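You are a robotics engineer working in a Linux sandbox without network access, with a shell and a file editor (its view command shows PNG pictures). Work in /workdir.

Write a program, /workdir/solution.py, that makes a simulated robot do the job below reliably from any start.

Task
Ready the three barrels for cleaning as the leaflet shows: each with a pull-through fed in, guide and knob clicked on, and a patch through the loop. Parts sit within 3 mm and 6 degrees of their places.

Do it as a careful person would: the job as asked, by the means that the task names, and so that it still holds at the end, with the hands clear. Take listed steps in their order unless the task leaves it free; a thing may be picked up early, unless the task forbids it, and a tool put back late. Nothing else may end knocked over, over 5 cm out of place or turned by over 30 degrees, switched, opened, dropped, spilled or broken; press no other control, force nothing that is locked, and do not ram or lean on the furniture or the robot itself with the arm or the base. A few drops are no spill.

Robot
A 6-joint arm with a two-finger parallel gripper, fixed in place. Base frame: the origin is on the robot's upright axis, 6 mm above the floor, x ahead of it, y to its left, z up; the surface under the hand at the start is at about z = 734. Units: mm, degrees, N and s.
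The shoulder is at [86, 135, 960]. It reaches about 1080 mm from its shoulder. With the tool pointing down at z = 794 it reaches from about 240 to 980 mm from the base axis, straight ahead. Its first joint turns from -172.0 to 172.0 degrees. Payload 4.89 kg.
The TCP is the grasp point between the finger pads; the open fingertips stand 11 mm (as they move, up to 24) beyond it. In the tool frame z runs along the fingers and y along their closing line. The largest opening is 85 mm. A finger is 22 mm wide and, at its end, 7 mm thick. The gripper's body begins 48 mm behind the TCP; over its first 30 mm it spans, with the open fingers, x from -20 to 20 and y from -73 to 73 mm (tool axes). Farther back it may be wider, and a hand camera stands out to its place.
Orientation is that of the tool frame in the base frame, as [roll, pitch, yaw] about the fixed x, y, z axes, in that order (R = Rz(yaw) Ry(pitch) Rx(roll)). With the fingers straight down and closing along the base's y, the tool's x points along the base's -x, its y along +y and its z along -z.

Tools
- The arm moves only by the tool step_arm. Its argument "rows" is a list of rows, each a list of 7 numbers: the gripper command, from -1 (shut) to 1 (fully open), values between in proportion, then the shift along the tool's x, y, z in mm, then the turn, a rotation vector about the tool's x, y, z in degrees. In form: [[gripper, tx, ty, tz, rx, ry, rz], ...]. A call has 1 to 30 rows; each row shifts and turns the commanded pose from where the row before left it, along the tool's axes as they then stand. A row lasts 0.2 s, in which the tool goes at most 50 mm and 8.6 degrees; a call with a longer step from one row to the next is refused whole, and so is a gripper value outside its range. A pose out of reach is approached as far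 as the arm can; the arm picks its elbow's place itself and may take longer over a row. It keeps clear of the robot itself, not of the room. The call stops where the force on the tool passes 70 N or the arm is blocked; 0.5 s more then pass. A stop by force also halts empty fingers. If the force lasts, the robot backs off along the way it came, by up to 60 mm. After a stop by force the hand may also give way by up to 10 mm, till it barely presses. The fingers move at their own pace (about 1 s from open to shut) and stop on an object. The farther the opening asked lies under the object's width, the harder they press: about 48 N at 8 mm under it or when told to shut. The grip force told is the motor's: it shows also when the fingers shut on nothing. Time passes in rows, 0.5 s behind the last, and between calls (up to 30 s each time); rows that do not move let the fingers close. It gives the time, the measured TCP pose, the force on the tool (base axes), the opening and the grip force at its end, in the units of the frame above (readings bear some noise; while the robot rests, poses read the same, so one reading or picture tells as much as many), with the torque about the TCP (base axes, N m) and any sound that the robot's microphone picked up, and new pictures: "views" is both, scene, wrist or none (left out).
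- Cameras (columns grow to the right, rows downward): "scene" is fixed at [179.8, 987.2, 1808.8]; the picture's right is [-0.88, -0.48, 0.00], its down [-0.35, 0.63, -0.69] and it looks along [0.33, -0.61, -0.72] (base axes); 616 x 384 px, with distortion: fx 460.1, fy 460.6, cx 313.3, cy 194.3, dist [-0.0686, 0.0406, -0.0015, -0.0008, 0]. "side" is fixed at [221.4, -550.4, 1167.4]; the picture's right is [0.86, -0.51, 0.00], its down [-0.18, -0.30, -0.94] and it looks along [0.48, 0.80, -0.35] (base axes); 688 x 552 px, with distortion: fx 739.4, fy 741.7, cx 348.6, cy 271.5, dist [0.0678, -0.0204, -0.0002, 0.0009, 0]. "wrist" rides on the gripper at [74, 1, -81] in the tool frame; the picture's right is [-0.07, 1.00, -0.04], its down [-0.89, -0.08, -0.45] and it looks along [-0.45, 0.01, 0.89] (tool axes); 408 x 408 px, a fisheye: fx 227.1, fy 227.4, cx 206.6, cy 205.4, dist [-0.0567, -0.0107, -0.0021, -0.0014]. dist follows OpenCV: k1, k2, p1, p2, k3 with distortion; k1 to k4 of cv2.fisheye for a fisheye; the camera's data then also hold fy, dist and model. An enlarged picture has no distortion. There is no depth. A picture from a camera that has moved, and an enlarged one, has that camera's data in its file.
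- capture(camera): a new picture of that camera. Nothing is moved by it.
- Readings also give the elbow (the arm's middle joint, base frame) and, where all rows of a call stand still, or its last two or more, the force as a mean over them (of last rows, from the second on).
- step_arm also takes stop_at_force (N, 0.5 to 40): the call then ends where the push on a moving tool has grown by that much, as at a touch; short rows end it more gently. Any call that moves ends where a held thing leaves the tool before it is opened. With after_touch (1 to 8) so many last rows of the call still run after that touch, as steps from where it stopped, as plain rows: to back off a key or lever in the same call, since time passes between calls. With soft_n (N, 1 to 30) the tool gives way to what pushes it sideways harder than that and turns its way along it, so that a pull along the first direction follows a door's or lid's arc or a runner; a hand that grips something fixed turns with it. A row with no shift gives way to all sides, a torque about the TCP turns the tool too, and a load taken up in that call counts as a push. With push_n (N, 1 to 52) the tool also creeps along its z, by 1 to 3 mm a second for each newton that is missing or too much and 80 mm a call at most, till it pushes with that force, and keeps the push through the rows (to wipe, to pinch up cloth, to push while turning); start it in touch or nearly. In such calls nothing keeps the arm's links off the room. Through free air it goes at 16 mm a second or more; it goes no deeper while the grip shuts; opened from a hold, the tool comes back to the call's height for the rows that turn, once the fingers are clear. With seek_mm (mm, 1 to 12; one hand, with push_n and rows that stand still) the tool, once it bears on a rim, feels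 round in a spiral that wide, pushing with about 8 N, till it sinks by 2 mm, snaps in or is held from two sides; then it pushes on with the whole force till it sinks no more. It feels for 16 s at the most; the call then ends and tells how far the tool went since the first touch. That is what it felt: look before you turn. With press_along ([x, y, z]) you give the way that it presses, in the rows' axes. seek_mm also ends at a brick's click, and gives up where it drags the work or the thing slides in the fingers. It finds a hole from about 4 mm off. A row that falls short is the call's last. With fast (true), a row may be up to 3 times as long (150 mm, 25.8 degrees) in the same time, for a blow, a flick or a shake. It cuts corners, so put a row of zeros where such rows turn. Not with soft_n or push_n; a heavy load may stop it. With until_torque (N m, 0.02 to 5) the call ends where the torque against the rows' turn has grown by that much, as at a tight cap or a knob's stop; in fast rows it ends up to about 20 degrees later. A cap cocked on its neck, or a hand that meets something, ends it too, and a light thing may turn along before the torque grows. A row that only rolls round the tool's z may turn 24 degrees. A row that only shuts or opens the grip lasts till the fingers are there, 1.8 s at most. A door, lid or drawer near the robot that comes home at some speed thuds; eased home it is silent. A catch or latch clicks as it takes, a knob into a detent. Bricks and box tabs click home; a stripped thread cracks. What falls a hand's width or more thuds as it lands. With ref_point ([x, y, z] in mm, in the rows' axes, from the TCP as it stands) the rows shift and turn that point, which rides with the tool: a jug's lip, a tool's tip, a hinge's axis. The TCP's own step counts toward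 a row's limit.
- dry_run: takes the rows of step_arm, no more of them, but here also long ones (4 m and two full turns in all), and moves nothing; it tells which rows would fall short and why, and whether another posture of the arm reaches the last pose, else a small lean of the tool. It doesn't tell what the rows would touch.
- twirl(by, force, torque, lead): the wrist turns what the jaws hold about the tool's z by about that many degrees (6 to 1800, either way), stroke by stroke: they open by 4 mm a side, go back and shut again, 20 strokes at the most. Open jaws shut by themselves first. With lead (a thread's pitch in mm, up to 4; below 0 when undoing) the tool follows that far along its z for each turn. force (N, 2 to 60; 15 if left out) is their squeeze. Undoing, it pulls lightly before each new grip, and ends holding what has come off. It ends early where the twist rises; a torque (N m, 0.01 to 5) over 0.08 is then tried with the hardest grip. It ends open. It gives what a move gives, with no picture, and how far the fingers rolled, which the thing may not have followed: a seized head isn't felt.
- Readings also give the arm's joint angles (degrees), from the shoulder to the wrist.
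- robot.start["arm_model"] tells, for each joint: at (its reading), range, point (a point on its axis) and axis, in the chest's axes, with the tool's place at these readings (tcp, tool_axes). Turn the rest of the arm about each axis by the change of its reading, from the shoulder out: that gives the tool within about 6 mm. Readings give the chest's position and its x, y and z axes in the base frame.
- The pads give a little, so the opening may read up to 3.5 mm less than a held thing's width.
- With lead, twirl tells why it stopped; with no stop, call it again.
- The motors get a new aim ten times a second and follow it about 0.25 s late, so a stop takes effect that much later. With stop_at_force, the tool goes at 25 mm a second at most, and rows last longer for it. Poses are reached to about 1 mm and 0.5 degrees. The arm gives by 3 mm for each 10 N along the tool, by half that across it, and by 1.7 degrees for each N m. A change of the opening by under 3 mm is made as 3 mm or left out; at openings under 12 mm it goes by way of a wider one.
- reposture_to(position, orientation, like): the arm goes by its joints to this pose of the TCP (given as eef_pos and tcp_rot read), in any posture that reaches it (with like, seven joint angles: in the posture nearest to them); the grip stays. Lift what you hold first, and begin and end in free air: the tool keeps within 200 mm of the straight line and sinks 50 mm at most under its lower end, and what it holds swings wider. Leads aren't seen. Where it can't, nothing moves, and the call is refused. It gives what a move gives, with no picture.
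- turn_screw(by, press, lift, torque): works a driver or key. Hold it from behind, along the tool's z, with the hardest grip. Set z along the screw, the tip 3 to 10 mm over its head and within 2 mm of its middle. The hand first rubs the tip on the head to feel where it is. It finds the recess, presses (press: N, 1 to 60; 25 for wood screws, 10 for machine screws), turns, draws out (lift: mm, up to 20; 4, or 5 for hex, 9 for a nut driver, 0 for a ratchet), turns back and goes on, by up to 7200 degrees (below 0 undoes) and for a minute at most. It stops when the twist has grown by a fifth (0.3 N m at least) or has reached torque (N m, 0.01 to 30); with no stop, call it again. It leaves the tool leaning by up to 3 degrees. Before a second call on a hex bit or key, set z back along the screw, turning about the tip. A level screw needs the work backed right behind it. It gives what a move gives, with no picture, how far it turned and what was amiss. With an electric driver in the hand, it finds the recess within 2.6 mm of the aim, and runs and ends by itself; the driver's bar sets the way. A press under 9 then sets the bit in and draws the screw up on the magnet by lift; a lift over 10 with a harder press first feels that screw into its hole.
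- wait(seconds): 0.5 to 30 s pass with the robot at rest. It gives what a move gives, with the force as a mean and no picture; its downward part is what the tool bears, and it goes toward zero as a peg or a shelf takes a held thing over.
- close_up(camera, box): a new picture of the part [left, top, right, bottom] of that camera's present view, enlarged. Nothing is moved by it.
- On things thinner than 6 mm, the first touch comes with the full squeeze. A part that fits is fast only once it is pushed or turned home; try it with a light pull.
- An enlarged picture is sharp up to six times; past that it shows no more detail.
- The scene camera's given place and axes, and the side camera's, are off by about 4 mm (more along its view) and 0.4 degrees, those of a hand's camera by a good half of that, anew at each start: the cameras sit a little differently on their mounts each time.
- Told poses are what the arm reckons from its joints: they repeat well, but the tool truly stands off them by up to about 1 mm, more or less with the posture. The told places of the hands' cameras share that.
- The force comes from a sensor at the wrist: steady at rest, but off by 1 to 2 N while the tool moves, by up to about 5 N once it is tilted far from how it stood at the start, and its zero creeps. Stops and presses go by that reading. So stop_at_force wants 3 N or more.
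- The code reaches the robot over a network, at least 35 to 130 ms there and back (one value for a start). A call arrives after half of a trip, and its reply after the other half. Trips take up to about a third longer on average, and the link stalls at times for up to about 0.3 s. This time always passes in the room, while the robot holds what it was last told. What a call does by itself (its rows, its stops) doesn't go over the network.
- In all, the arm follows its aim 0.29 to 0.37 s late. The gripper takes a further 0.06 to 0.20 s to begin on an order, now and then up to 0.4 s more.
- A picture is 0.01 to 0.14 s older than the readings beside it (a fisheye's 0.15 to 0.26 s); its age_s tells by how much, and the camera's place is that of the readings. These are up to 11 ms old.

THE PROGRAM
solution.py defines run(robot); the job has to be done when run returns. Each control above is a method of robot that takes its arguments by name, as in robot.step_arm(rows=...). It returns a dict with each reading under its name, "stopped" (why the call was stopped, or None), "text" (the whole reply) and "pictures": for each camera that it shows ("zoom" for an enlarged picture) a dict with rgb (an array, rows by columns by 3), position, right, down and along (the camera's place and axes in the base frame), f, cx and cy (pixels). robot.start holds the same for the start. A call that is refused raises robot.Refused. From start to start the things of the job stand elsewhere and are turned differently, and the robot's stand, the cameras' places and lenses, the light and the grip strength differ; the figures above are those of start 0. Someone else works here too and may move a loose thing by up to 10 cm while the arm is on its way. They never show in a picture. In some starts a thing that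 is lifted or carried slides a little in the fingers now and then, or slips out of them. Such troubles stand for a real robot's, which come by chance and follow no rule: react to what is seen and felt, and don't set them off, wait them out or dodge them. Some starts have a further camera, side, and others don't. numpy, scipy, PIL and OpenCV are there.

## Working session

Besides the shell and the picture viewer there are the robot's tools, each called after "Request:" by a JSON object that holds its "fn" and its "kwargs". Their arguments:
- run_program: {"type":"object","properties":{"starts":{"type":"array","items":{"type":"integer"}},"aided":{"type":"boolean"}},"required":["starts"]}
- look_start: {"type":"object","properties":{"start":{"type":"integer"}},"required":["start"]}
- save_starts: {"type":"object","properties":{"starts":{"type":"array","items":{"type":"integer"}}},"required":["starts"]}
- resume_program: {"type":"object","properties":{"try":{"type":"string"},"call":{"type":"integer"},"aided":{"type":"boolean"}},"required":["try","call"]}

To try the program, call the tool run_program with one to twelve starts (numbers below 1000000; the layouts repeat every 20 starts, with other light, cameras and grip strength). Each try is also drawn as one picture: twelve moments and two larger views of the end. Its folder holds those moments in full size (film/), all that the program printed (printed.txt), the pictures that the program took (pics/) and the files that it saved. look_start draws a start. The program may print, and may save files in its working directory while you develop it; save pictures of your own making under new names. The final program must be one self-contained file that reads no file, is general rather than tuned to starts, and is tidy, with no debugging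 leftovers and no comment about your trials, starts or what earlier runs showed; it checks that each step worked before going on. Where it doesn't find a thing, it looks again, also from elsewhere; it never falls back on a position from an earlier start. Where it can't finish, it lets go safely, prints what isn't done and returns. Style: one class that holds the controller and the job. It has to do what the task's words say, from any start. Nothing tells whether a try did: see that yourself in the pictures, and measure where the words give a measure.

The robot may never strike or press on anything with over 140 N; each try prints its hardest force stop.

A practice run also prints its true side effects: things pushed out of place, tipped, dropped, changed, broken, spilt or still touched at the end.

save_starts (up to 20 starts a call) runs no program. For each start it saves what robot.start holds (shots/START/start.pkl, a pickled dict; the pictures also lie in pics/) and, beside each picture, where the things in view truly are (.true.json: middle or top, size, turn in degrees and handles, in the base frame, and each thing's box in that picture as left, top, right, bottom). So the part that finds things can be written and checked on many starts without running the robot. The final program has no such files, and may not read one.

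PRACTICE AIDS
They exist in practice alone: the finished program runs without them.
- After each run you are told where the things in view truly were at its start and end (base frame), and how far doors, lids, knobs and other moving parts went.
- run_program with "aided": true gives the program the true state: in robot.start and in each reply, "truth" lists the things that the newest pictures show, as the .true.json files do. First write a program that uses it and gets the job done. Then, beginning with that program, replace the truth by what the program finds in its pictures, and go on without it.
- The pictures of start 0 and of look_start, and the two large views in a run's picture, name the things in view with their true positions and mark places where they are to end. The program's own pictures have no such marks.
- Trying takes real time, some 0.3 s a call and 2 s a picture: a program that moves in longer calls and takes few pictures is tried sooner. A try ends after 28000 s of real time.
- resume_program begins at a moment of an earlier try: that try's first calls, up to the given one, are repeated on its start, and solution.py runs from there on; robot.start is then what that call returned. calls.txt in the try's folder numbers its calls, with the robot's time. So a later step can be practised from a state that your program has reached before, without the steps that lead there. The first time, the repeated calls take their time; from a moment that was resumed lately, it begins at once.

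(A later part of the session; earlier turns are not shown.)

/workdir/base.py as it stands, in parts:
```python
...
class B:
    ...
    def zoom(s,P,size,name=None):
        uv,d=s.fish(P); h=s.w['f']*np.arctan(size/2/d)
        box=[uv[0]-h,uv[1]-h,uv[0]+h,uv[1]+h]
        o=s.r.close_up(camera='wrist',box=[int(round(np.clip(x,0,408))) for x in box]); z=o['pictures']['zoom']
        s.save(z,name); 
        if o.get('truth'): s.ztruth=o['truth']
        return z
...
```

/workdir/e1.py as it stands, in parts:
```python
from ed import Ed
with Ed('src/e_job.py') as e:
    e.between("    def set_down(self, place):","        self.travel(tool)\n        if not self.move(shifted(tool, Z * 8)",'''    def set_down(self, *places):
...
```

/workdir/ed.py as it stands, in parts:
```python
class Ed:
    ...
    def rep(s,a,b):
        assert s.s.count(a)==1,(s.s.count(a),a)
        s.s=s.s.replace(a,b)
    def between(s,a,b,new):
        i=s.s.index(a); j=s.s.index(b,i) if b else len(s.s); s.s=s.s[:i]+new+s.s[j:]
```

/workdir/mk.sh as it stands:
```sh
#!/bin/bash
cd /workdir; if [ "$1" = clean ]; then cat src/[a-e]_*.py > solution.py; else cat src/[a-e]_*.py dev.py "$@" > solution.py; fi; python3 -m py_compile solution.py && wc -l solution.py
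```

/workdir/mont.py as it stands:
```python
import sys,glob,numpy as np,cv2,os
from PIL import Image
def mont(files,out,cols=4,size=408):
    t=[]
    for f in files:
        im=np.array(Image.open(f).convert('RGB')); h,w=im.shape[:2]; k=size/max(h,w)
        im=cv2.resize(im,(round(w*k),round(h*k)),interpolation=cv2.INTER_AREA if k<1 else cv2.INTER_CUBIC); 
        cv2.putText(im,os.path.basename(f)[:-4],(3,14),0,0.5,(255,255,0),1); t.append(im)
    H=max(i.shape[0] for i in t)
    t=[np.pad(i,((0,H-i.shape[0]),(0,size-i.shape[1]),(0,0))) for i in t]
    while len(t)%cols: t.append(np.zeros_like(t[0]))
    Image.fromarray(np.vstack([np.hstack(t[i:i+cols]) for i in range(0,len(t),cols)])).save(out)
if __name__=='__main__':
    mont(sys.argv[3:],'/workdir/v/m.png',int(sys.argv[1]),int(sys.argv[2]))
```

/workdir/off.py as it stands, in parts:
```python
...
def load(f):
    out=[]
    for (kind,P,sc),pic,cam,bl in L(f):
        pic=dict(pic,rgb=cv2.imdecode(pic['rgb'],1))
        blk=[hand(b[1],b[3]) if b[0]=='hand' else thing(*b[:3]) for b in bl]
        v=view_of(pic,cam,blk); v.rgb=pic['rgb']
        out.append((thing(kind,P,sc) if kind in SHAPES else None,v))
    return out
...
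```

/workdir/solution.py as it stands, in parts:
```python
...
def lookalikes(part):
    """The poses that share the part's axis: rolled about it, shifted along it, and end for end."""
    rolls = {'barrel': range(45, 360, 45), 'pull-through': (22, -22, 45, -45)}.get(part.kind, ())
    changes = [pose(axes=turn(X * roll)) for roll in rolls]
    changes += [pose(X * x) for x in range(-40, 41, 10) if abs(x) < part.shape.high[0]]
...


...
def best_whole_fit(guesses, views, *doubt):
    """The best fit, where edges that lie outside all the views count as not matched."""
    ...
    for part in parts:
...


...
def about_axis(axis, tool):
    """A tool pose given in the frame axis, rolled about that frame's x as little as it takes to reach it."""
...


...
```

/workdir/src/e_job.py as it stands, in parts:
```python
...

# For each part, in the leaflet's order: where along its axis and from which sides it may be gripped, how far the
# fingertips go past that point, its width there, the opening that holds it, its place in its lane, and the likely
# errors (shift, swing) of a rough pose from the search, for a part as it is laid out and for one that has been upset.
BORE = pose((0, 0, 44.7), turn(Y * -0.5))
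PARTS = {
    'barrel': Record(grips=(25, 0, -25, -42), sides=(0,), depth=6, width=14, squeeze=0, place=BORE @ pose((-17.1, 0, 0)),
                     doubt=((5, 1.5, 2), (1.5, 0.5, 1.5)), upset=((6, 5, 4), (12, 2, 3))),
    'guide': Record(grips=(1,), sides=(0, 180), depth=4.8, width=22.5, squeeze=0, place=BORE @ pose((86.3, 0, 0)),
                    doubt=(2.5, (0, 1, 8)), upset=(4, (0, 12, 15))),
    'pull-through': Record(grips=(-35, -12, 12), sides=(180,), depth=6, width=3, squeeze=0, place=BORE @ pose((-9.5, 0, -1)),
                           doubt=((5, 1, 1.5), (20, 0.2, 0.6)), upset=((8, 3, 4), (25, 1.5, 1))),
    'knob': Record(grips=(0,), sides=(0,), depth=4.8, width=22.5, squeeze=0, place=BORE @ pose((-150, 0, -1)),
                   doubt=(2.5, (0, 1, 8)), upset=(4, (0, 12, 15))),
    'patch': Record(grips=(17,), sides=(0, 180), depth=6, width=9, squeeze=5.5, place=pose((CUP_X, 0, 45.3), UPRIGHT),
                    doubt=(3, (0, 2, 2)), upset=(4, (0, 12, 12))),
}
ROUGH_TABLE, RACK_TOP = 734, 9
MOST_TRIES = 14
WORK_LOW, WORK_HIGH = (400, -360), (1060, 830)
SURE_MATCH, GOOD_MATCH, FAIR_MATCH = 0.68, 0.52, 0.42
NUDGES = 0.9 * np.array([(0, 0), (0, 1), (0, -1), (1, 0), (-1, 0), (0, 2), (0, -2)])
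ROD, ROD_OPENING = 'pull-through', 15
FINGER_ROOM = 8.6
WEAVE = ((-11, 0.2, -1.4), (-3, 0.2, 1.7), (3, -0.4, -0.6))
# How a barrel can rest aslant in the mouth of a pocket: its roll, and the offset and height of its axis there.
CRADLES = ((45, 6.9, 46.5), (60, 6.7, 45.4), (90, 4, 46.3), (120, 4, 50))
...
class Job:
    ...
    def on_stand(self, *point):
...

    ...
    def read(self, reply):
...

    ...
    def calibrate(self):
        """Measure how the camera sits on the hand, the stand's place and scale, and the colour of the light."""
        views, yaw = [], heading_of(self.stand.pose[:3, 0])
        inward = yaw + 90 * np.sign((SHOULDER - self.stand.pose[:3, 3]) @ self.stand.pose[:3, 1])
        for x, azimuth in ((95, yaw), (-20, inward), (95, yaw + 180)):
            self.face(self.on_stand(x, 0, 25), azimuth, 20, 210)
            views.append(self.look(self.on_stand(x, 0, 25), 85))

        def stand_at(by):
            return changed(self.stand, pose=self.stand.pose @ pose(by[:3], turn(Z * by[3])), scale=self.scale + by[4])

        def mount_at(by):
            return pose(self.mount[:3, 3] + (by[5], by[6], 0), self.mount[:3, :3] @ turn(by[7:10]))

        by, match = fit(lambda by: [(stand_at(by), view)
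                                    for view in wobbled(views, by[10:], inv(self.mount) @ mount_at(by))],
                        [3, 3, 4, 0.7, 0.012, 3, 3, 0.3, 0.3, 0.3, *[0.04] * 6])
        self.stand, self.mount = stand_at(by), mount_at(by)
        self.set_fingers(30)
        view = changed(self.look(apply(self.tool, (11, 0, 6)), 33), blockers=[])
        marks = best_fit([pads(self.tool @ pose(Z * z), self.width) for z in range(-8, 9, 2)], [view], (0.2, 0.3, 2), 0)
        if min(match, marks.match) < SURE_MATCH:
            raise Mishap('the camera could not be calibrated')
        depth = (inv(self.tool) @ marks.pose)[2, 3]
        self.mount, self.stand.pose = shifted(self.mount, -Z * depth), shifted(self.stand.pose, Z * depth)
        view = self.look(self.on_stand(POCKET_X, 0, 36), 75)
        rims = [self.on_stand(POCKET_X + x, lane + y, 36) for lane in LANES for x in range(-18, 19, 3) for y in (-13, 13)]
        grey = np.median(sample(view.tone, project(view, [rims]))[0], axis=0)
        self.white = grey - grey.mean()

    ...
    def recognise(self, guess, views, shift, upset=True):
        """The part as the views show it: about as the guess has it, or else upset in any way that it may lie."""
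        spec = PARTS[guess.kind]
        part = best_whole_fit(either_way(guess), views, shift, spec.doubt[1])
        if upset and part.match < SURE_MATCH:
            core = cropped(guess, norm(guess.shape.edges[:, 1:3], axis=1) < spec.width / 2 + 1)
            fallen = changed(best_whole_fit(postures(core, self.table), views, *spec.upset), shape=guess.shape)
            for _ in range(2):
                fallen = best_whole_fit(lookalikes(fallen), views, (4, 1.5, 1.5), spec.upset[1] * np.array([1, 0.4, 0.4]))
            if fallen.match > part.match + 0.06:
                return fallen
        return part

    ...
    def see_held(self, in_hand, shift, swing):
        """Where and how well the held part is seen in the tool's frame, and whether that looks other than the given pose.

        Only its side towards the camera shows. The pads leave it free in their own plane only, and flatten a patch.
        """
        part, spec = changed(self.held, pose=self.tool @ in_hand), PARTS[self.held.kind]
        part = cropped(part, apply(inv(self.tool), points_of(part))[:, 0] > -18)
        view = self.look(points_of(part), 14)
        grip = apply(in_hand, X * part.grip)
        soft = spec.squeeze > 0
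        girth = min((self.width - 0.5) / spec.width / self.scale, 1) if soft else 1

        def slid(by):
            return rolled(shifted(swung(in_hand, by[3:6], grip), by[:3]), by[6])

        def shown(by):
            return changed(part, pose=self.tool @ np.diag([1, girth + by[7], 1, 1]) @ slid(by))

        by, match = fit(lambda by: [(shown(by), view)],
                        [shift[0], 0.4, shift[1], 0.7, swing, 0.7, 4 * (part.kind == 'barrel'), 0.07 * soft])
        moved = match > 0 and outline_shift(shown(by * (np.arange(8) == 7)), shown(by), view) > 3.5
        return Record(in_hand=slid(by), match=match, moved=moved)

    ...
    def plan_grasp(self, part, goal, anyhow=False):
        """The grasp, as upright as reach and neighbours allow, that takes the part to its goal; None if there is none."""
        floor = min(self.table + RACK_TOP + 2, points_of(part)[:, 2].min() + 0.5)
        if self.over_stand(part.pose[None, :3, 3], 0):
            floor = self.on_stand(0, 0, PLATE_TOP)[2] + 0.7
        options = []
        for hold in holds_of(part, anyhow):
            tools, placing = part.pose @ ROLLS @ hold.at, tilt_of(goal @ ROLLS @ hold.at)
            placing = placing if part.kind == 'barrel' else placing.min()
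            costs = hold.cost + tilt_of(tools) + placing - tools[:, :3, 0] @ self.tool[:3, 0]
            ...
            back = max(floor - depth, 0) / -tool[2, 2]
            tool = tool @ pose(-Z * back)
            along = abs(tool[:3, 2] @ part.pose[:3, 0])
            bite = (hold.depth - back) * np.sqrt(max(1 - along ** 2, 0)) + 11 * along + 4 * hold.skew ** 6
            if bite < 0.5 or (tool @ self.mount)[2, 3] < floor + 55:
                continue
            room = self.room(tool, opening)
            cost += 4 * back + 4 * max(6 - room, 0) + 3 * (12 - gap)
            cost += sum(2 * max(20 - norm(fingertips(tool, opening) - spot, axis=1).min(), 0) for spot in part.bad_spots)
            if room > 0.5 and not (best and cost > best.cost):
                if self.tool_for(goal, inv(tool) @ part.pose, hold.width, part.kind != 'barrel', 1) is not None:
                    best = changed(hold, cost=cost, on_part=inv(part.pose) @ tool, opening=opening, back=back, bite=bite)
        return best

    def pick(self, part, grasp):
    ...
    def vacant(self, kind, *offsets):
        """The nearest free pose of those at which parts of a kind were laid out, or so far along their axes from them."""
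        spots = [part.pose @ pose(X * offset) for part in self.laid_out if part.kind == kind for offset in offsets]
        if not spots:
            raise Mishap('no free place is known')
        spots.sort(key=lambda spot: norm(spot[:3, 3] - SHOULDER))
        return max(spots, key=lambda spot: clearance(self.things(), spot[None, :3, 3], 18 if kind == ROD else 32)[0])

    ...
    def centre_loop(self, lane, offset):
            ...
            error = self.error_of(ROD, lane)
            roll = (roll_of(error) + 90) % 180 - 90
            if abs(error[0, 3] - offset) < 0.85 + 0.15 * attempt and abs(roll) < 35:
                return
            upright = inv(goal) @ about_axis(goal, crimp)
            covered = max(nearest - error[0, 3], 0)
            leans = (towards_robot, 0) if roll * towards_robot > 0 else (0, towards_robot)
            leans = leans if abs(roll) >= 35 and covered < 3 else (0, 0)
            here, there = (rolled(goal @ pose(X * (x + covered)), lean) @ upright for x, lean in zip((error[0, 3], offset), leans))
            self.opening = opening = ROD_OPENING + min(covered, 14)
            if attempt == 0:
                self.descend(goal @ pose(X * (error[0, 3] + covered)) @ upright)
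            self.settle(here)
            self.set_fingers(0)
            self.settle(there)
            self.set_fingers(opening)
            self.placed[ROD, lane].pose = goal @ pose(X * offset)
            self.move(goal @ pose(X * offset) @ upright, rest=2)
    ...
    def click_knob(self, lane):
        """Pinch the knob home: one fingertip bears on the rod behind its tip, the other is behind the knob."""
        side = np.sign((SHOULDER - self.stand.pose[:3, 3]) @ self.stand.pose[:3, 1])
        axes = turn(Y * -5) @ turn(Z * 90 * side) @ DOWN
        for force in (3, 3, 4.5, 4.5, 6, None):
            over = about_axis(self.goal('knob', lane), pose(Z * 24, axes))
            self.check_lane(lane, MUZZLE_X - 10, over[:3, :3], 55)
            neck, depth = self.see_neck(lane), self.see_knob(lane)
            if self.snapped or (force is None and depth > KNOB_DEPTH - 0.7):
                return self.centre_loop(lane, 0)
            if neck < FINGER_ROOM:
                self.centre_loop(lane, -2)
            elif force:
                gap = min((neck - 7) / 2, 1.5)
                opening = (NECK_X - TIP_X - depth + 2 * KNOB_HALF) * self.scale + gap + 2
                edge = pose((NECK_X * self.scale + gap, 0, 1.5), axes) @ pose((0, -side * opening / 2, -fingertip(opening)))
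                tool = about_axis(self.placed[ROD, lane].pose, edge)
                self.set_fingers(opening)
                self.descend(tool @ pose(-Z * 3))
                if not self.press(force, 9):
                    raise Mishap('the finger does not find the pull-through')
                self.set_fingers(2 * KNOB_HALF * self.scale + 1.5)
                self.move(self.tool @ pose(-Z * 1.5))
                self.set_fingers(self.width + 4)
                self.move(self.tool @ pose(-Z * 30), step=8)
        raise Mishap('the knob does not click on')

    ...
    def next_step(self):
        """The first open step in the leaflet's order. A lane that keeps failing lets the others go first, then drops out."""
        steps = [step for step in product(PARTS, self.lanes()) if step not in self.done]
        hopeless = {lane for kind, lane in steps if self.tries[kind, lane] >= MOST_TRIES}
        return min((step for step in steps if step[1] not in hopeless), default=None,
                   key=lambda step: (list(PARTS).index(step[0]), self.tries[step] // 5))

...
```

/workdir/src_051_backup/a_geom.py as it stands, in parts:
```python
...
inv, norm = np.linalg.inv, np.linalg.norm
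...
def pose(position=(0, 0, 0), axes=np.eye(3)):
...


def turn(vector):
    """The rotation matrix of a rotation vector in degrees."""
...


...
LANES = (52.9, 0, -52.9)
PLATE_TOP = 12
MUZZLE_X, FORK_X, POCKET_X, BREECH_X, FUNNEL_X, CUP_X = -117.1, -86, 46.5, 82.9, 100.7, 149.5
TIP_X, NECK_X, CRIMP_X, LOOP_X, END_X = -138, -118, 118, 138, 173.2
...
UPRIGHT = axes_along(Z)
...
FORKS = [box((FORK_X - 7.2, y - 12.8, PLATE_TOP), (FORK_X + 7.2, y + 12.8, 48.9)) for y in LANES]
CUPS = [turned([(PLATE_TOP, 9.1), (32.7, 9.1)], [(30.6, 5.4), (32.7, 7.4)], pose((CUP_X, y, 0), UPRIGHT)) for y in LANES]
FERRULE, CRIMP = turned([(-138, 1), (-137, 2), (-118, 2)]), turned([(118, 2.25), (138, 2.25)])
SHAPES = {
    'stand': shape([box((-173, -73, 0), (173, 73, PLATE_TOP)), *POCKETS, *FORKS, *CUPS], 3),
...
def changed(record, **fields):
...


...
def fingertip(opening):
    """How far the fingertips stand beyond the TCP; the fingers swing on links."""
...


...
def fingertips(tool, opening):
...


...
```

```bash
cd /workdir && cat > e.py <<'E'
from ed import Ed
with Ed('src/a_geom.py') as e:
    e.rep("UPRIGHT)) for y in LANES]\nFERRULE","UPRIGHT))\n        for y in LANES]\nFERRULE")
with Ed('src/e_job.py') as e:
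    e.between("# For each part, in the leaflet's order","ROUGH_TABLE, RACK_TOP",'''BORE = pose((0, 0, 44.7), turn(Y * -0.5))
# For each part, in the leaflet's order: where along its axis and from which sides it may be gripped, how far the
# fingertips go past that point, its width there, the opening that holds it, its place in its lane, and the likely
# errors (shift, swing) of a rough pose from the search, for a part as it is laid out and for one that has been upset.
PARTS = {
    'barrel': Record(
        grips=(25, 0, -25, -42), sides=(0,), depth=6, width=14, squeeze=0, place=BORE @ pose((-17.1, 0, 0)),
        doubt=((5, 1.5, 2), (1.5, 0.5, 1.5)), upset=((6, 5, 4), (12, 2, 3))),
    'guide': Record(
        grips=(1,), sides=(0, 180), depth=4.8, width=22.5, squeeze=0, place=BORE @ pose((86.3, 0, 0)),
        doubt=(2.5, (0, 1, 8)), upset=(4, (0, 12, 15))),
    'pull-through': Record(
        grips=(-35, -12, 12), sides=(180,), depth=6, width=3, squeeze=0, place=BORE @ pose((-9.5, 0, -1)),
        doubt=((5, 1, 1.5), (20, 0.2, 0.6)), upset=((8, 3, 4), (25, 1.5, 1))),
    'knob': Record(
        grips=(0,), sides=(0,), depth=4.8, width=22.5, squeeze=0, place=BORE @ pose((-150, 0, -1)),
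        doubt=(2.5, (0, 1, 8)), upset=(4, (0, 12, 15))),
    'patch': Record(
        grips=(17,), sides=(0, 180), depth=6, width=9, squeeze=5.5, place=pose((CUP_X, 0, 45.3), UPRIGHT),
        doubt=(3, (0, 2, 2)), upset=(4, (0, 12, 12))),
}
''')
    e.rep("""        rims = [self.on_stand(POCKET_X + x, lane + y, 36) for lane in LANES for x in range(-18, 19, 3) for y in (-13, 13)]
""","""        rims = [self.on_stand(POCKET_X + x, lane + y, 36)
                for lane, x, y in product(LANES, range(-18, 19, 3), (-13, 13))]
""")
    e.rep("spec.upset[1] * np.array([1, 0.4, 0.4]))","np.multiply(spec.upset[1], (1, 0.4, 0.4)))")
    e.rep("""            for _ in range(2):
                fallen = best_whole_fit(lookalikes(fallen), views, (4, 1.5, 1.5), np.multiply(spec.upset[1], (1, 0.4, 0.4)))
""","""            swing = np.multiply(spec.upset[1], (1, 0.4, 0.4))
            for _ in range(2):
                fallen = best_whole_fit(lookalikes(fallen), views, (4, 1.5, 1.5), swing)
""")
    e.rep("Where and how well the held part is seen in the tool's frame, and whether that looks other than the given pose.","Where and how well the held part is seen in the tool's frame, and whether it has moved from the given pose.")
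    e.rep("The grasp, as upright as reach and neighbours allow, that takes the part to its goal; None if there is none.","The grasp, as upright as reach and neighbours allow, that takes the part to its goal, or None.")
    e.rep("""            cost += sum(2 * max(20 - norm(fingertips(tool, opening) - spot, axis=1).min(), 0) for spot in part.bad_spots)
""","""            tips = fingertips(tool, opening)
            cost += sum(2 * max(20 - norm(tips - spot, axis=1).min(), 0) for spot in part.bad_spots)
""")
    e.rep("""                    best = changed(hold, cost=cost, on_part=inv(part.pose) @ tool, opening=opening, back=back, bite=bite)
""","""                    best = changed(hold, cost=cost, on_part=inv(part.pose) @ tool,
                                   opening=opening, back=back, bite=bite)
""")
    e.rep("The nearest free pose of those at which parts of a kind were laid out, or so far along their axes from them.","The nearest free pose of those so far along their axes from where parts of a kind were laid out.")
    e.rep("""@ upright for x, lean in zip((error[0, 3], offset), leans))""","""@ upright
                           for x, lean in zip((error[0, 3], offset), leans))""")
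    e.rep("""                edge = pose((NECK_X * self.scale + gap, 0, 1.5), axes) @ pose((0, -side * opening / 2, -fingertip(opening)))
                tool = about_axis(self.placed[ROD, lane].pose, edge)
""","""                edge = pose((0, side * opening / 2, fingertip(opening)))
                on_rod = pose((NECK_X * self.scale + gap, 0, 1.5), axes)
                tool = about_axis(self.placed[ROD, lane].pose, on_rod @ inv(edge))
""")
    e.rep("The first open step in the leaflet's order. A lane that keeps failing lets the others go first, then drops out.","The first open step in the leaflet's order. A failing lane lets the others go first, then drops out.")
E
python e.py; awk 'length>120 {print FILENAME":"FNR": "$0}' src/*; ./mk.sh clean; cp -r src src_058_backup; grep -nE "open\(|pickle|DEV|import os|start[0-9]|trial" solution.py; python - <<'E'
import ast,re
s=open('/workdir/solution.py').read(); t=ast.parse(s)
names=[n.name for n in ast.walk(t) if isinstance(n,ast.FunctionDef)]+[x.id for n in t.body if isinstance(n,ast.Assign) for tt in n.targets for x in ast.walk(tt) if isinstance(x,ast.Name)]
print([n for n in names if len(re.findall(r'\b'+n+r'\b',s))<2])
E
```

```text
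1647 solution.py
1277:    def lay_open(self, part):
1322:                self.lay_open(part)
1513:    def reopen(self, kind, lane):
1546:                self.reopen(kind, lane)
1566:                    self.lay_open(patch)
['__init__', 'BREECH_X']
```

```bash
cd /workdir && sed -i 's/MUZZLE_X, FORK_X, POCKET_X, BREECH_X, FUNNEL_X, CUP_X = -117.1, -86, 46.5, 82.9, 100.7, 149.5/MUZZLE_X, FORK_X, POCKET_X, FUNNEL_X, CUP_X = -117.1, -86, 46.5, 100.7, 149.5/' src/a_geom.py && ./mk.sh clean && python -c "import solution" && rm -r src_058_backup && cp -r src src_058_backup
```

```text
1647 solution.py
```

Request:
{"fn": "run_program", "kwargs": {"starts": [126,127]}}

```text
start 126: the program ran to its end; ended at 1093 s after 705 calls; force stops 0; side effects: none; picture: runs/058_start126/film.png
truly, at the start (base frame, mm): cleaning stand middle [841.0, 208.0, 757.0], turned -92.0 degrees; pistol barrel middle [739.0, 524.0, 756.0], turned -87.0 degrees; pull-through middle [654.0, 209.0, 756.0], turned 3.0 degrees; rolled patch middle [695.0, -40.0, 768.0], turned -76.0 degrees; pistol barrel middle [794.0, 527.0, 756.0], turned -87.0 degrees; pull-through middle [685.0, 211.0, 756.0], turned 3.0 degrees; rolled patch middle [712.0, -111.0, 768.0], turned 2.0 degrees; pistol barrel middle [849.0, 530.0, 756.0], turned -87.0 degrees; pull-through middle [717.0, 213.0, 756.0], turned 3.0 degrees; rolled patch middle [724.0, -159.0, 768.0], turned -23.0 degrees; bore guide middle [615.0, 558.0, 751.0], turned -175.0 degrees; pull knob middle [836.0, -28.0, 751.0], turned -79.0 degrees; bore guide middle [621.0, 509.0, 751.0], turned -173.0 degrees; pull knob middle [892.0, -16.0, 751.0], turned -79.0 degrees; bore guide middle [627.0, 459.0, 751.0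], turned -172.0 degrees; pull knob middle [949.0, -4.0, 751.0], turned -79.0 degrees
truly, at the end (base frame, mm): cleaning stand middle [841.0, 208.0, 757.0], turned -92.0 degrees; pistol barrel middle [897.0, 225.0, 774.0], turned -93.0 degrees; pull-through middle [896.0, 198.0, 778.0], turned -2.0 degrees; rolled patch middle [889.0, 52.0, 779.0], turned -74.0 degrees; pistol barrel middle [841.0, 226.0, 774.0], turned -92.0 degrees; pull-through middle [840.0, 199.0, 778.0], turned -2.0 degrees; rolled patch middle [835.0, 54.0, 779.0], turned 2.0 degrees; pistol barrel middle [786.0, 228.0, 774.0], turned -92.0 degrees; pull-through middle [785.0, 201.0, 778.0], turned -1.0 degrees; rolled patch middle [781.0, 57.0, 779.0], turned -22.0 degrees; bore guide middle [782.0, 121.0, 780.0], turned -160.0 degrees; pull knob middle [903.0, 361.0, 777.0], turned 165.0 degrees; bore guide middle [837.0, 120.0, 780.0], turned -50.0 degrees; pull knob middle [847.0, 362.0, 777.0], turned 161.0 degrees; bore guide middle [892.0, 118.0, 780.0], turned -88.0 degrees; pull knob middle [791.0, 364.0, 777.0], turned 162.0 degrees

start 127: the program ran to its end; ended at 1124 s after 757 calls; force stops 0; side effects: none; picture: runs/058_start127/film.png
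truly, at the start (base frame, mm): cleaning stand middle [792.0, 200.0, 767.0], turned -98.0 degrees; pistol barrel middle [693.0, 515.0, 766.0], turned -101.0 degrees; pull-through middle [570.0, 216.0, 766.0], turned 173.0 degrees; rolled patch middle [569.0, -43.0, 777.0], turned 18.0 degrees; pistol barrel middle [743.0, 505.0, 766.0], turned -101.0 degrees; pull-through middle [599.0, 212.0, 766.0], turned 173.0 degrees; rolled patch middle [551.0, -58.0, 777.0], turned -71.0 degrees; pistol barrel middle [793.0, 495.0, 766.0], turned -101.0 degrees; pull-through middle [629.0, 209.0, 766.0], turned -7.0 degrees; rolled patch middle [549.0, -98.0, 777.0], turned 18.0 degrees; bore guide middle [734.0, -80.0, 761.0], turned -87.0 degrees; pull knob middle [610.0, 576.0, 763.0], turned 179.0 degrees; bore guide middle [788.0, -77.0, 761.0], turned -87.0 degrees; pull knob middle [611.0, 519.0, 763.0], turned 65.0 degrees; bore guide middle [842.0, -74.0, 761.0], turned -87.0 degrees; pull knob middle [612.0, 462.0, 763.0], turned 179.0 degrees
truly, at the end (base frame, mm): cleaning stand middle [792.0, 200.0, 767.0], turned -98.0 degrees; pistol barrel middle [844.0, 209.0, 782.0], turned -98.0 degrees; pull-through middle [841.0, 186.0, 786.0], turned 171.0 degrees; rolled patch middle [721.0, 65.0, 788.0], turned 21.0 degrees; pistol barrel middle [794.0, 216.0, 782.0], turned -99.0 degrees; pull-through middle [791.0, 192.0, 786.0], turned 171.0 degrees; rolled patch middle [821.0, 51.0, 788.0], turned -69.0 degrees; pistol barrel middle [743.0, 225.0, 782.0], turned -98.0 degrees; pull-through middle [740.0, 200.0, 786.0], turned -8.0 degrees; rolled patch middle [771.0, 58.0, 788.0], turned 17.0 degrees; bore guide middle [830.0, 111.0, 788.0], turned -88.0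 degrees; pull knob middle [761.0, 351.0, 785.0], turned 34.0 degrees; bore guide middle [780.0, 118.0, 788.0], turned -137.0 degrees; pull knob middle [814.0, 343.0, 785.0], turned 158.0 degrees; bore guide middle [729.0, 126.0, 788.0], turned -81.0 degrees; pull knob middle [864.0, 336.0, 785.0], turned 157.0 degrees
Mishap: the pull-through has slid in the fingers.
```

```bash
cd /workdir && ls runs/058_start127; cat runs/058_start127/printed.txt; tail -3 runs/058_start127/calls.txt; ls shots; python - <<'E'
import json,glob
f=glob.glob('/workdir/shots/6/**/*.true.json',recursive=True); print(f); j=json.load(open(f[0])); print(j[0] if isinstance(j,list) else j)
E
```

```text
calls.txt
film
film.png
pics
printed.txt
solution.py
Mishap: the pull-through has slid in the fingers.
755 1121.5 s step_arm
756 1121.6 s close_up
757 1124.4 s step_arm
0
1
10
100008
11
12
13
14
15
16
17
18
19
2
20
28
3
4
40
48
5
6
7
8
9
['/workdir/shots/6/pics/000_wrist.true.json', '/workdir/shots/6/pics/000_side.true.json', '/workdir/shots/6/pics/000_scene.true.json']
{'time_s': 0.0, 'things': [{'name': 'cleaning stand', 'centre': [841.0, 208.0, 757.0], 'size': [359.0, 154.0, 51.0], 'yaw': -92.0, 'tilt': 0, 'foot_top_z': [732.0, 782.0], 'box': [126, 249, 305, 312]}, {'name': 'pistol barrel', 'centre': [739.0, 524.0, 756.0], 'size': [32.0, 21.0, 207.0], 'yaw': -87.0, 'tilt': 90, 'foot_top_z': [740.0, 772.0], 'box': [322, 225, 393, 251]}, {'name': 'pull-through', 'centre': [654.0, 209.0, 756.0], 'size': [5.0, 22.0, 323.0], 'yaw': 3.0, 'tilt': 90, 'foot_top_z': [750.0, 763.0], 'box': [122, 196, 312, 216]}, {'name': 'rolled patch', 'centre': [695.0, -40.0, 768.0], 'size': [10.0, 10.0, 55.0], 'yaw': -76.0, 'tilt': 0, 'foot_top_z': [740.0, 795.0], 'box': [71, 221, 89, 243]}, {'name': 'pistol barrel',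 'centre': [794.0, 527.0, 756.0], 'size': [32.0, 21.0, 207.0], 'yaw': -87.0, 'tilt': 90, 'foot_top_z': [740.0, 772.0], 'box': [317, 243, 386, 272]}, {'name': 'pull-through', 'centre': [685.0, 211.0, 756.0], 'size': [5.0, 22.0, 323.0], 'yaw': 3.0, 'tilt': 90, 'foot_top_z': [750.0, 763.0], 'box': [126, 213, 310, 232]}, {'name': 'rolled patch', 'centre': [712.0, -111.0, 768.0], 'size': [10.0, 10.0, 55.0], 'yaw': 2.0, 'tilt': 0, 'foot_top_z': [740.0, 795.0], 'box': [44, 227, 62, 249]}, {'name': 'pistol barrel', 'centre': [849.0, 530.0, 756.0], 'size': [32.0, 21.0, 207.0], 'yaw': -87.0, 'tilt': 90, 'foot_top_z': [740.0, 772.0], 'box': [317, 261, 380, 288]}, {'name': 'pull-through', 'centre': [717.0, 213.0, 756.0], 'size': [5.0, 22.0, 323.0], 'yaw': 3.0, 'tilt': 90, 'foot_top_z': [750.0, 763.0], 'box': [129, 227, 308, 247]}, {'name': 'rolled patch', 'centre': [724.0, -159.0, 768.0], 'size': [10.0, 10.0, 55.0], 'yaw': -23.0, 'tilt': 0, 'foot_top_z': [740.0, 795.0], 'box': [29, 231, 48, 252]}, {'name': 'bore guide', 'centre': [615.0, 558.0, 751.0], 'size': [22.0, 23.0, 30.0], 'yaw': -175.0, 'tilt': 90, 'foot_top_z': [740.0, 762.0], 'box': [378, 172, 390, 189]}, {'name': 'pull knob', 'centre': [836.0, -28.0, 751.0], 'size': [23.0, 23.0, 34.0], 'yaw': -79.0, 'tilt': 90, 'foot_top_z': [739.0, 763.0]}, {'name': 'bore guide', 'centre': [621.0, 509.0, 751.0], 'size': [22.0, 23.0, 30.0], 'yaw': -173.0, 'tilt': 90, 'foot_top_z': [740.0, 762.0], 'box': [362, 175, 375, 192]}, {'name': 'pull knob', 'centre': [892.0, -16.0, 751.0], 'size': [23.0, 23.0, 34.0], 'yaw': -79.0, 'tilt': 90, 'foot_top_z': [739.0, 763.0]}, {'name': 'bore guide', 'centre': [627.0, 459.0, 751.0], 'size': [22.0, 23.0, 30.0], 'yaw': -172.0, 'tilt': 90, 'foot_top_z': [740.0, 762.0], 'box': [344, 176, 357, 196]}, {'name':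 'pull knob', 'centre': [949.0, -4.0, 751.0], 'size': [23.0, 23.0, 34.0], 'yaw': -79.0, 'tilt': 90, 'foot_top_z': [739.0, 763.0], 'box': [120, 307, 136, 323]}]}
```

View /workdir/runs/058_start127/film.png

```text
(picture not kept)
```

```bash
cd /workdir && cat > chk.py <<'E'
"""stdin lines: start, stand x y z yaw, then 15 x (x y z) in the reply's order"""
import sys,json,numpy as np
K=['b','r','p']*3+['g','k']*3
PL=dict(b=(-17.1,39.6),r=(8.3,43.8),p=(149.5,45.3),g=(86.3,45.5),k=(-150,42.4))
for l in sys.stdin:
    v=np.array(l.split(),float); n=int(v[0]); c,yaw,P=v[1:4],v[4],v[5:].reshape(15,3)
    T=[t for f in ('wrist','scene') for t in json.load(open('shots/%d/pics/000_%s.true.json'%(n%20,f)))['things'] if t['name']=='cleaning stand']; s=T[0]['size'][0]/346
    best=None
    for a in np.radians(yaw+np.linspace(-.5,.5,11)):
        R=np.array([[np.cos(a),-np.sin(a),0],[np.sin(a),np.cos(a),0],[0,0,1]]); Q=(P-c)@R+(0,0,24.5*s)
        lane=np.rint(Q[:,1]/52.9/s); E=Q-s*np.array([(PL[k][0],y*52.9,PL[k][1]) for k,y in zip(K,lane)])
        if best is None or (E**2).sum()<(best**2).sum(): best=E
    ok=len({(k,y) for k,y in zip(K,lane)})==15 and abs(lane).max()==1
    print(n,'%.3f'%s,ok,*['%s %.1f'%(k,max(np.linalg.norm(e) for e,kk in zip(best,K) if kk==k)) for k in 'bgrkp'],'knobs',*[e.round(1) for e,kk in zip(best,K) if kk=='k'])
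E
python chk.py <<'E'
126 841 208 757 -92 897 225 774 896 198 778 889 52 779 841 226 774 840 199 778 835 54 779 786 228 774 785 201 778 781 57 779 782 121 780 903 361 777 837 120 780 847 362 777 892 118 780 791 364 777
127 792 200 767 -98 844 209 782 841 186 786 721 65 788 794 216 782 791 192 786 821 51 788 743 225 782 740 200 786 771 58 788 830 111 788 761 351 785 780 118 788 814 343 785 729 126 788 864 336 785
E
cat > last.sh <<'E'
# last three review close-ups of each try
F=""; for d in "$@"; do F="$F $(ls $d/pics/*zoom.png | sort -t/ -k4 -n | tail -3 | sed -n '1p;3p')"; done; python mont.py ${COLS:-4} ${SIZE:-400} $F
E
bash last.sh runs/058*
```

```text
126 1.038 True b 2.0 g 2.0 r 1.4 k 2.4 p 2.1 knobs [0.4 1.2 1.4] [1.5 0.1 1.4] [ 1.7 -1.1  1.4]
127 0.968 True b 1.4 g 1.4 r 1.5 k 1.7 p 2.0 knobs [ 0.4 -1.5  0.7] [0.6 0.9 0.7] [0.2 0.1 0.7]
```

View /workdir/v/m.png

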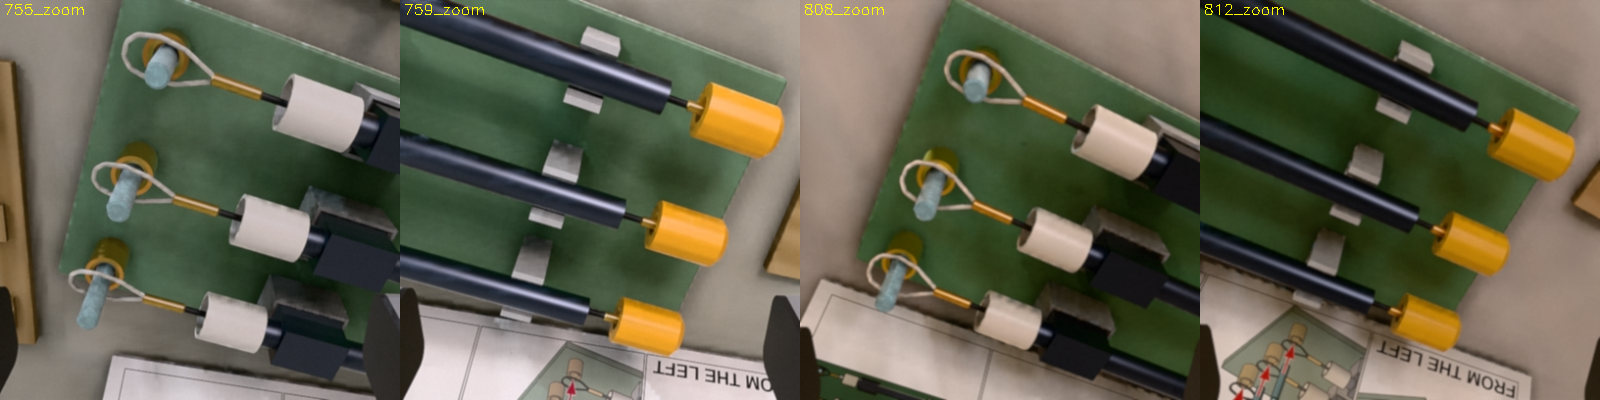

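View /workdir/runs/053_start113/leaflet.png

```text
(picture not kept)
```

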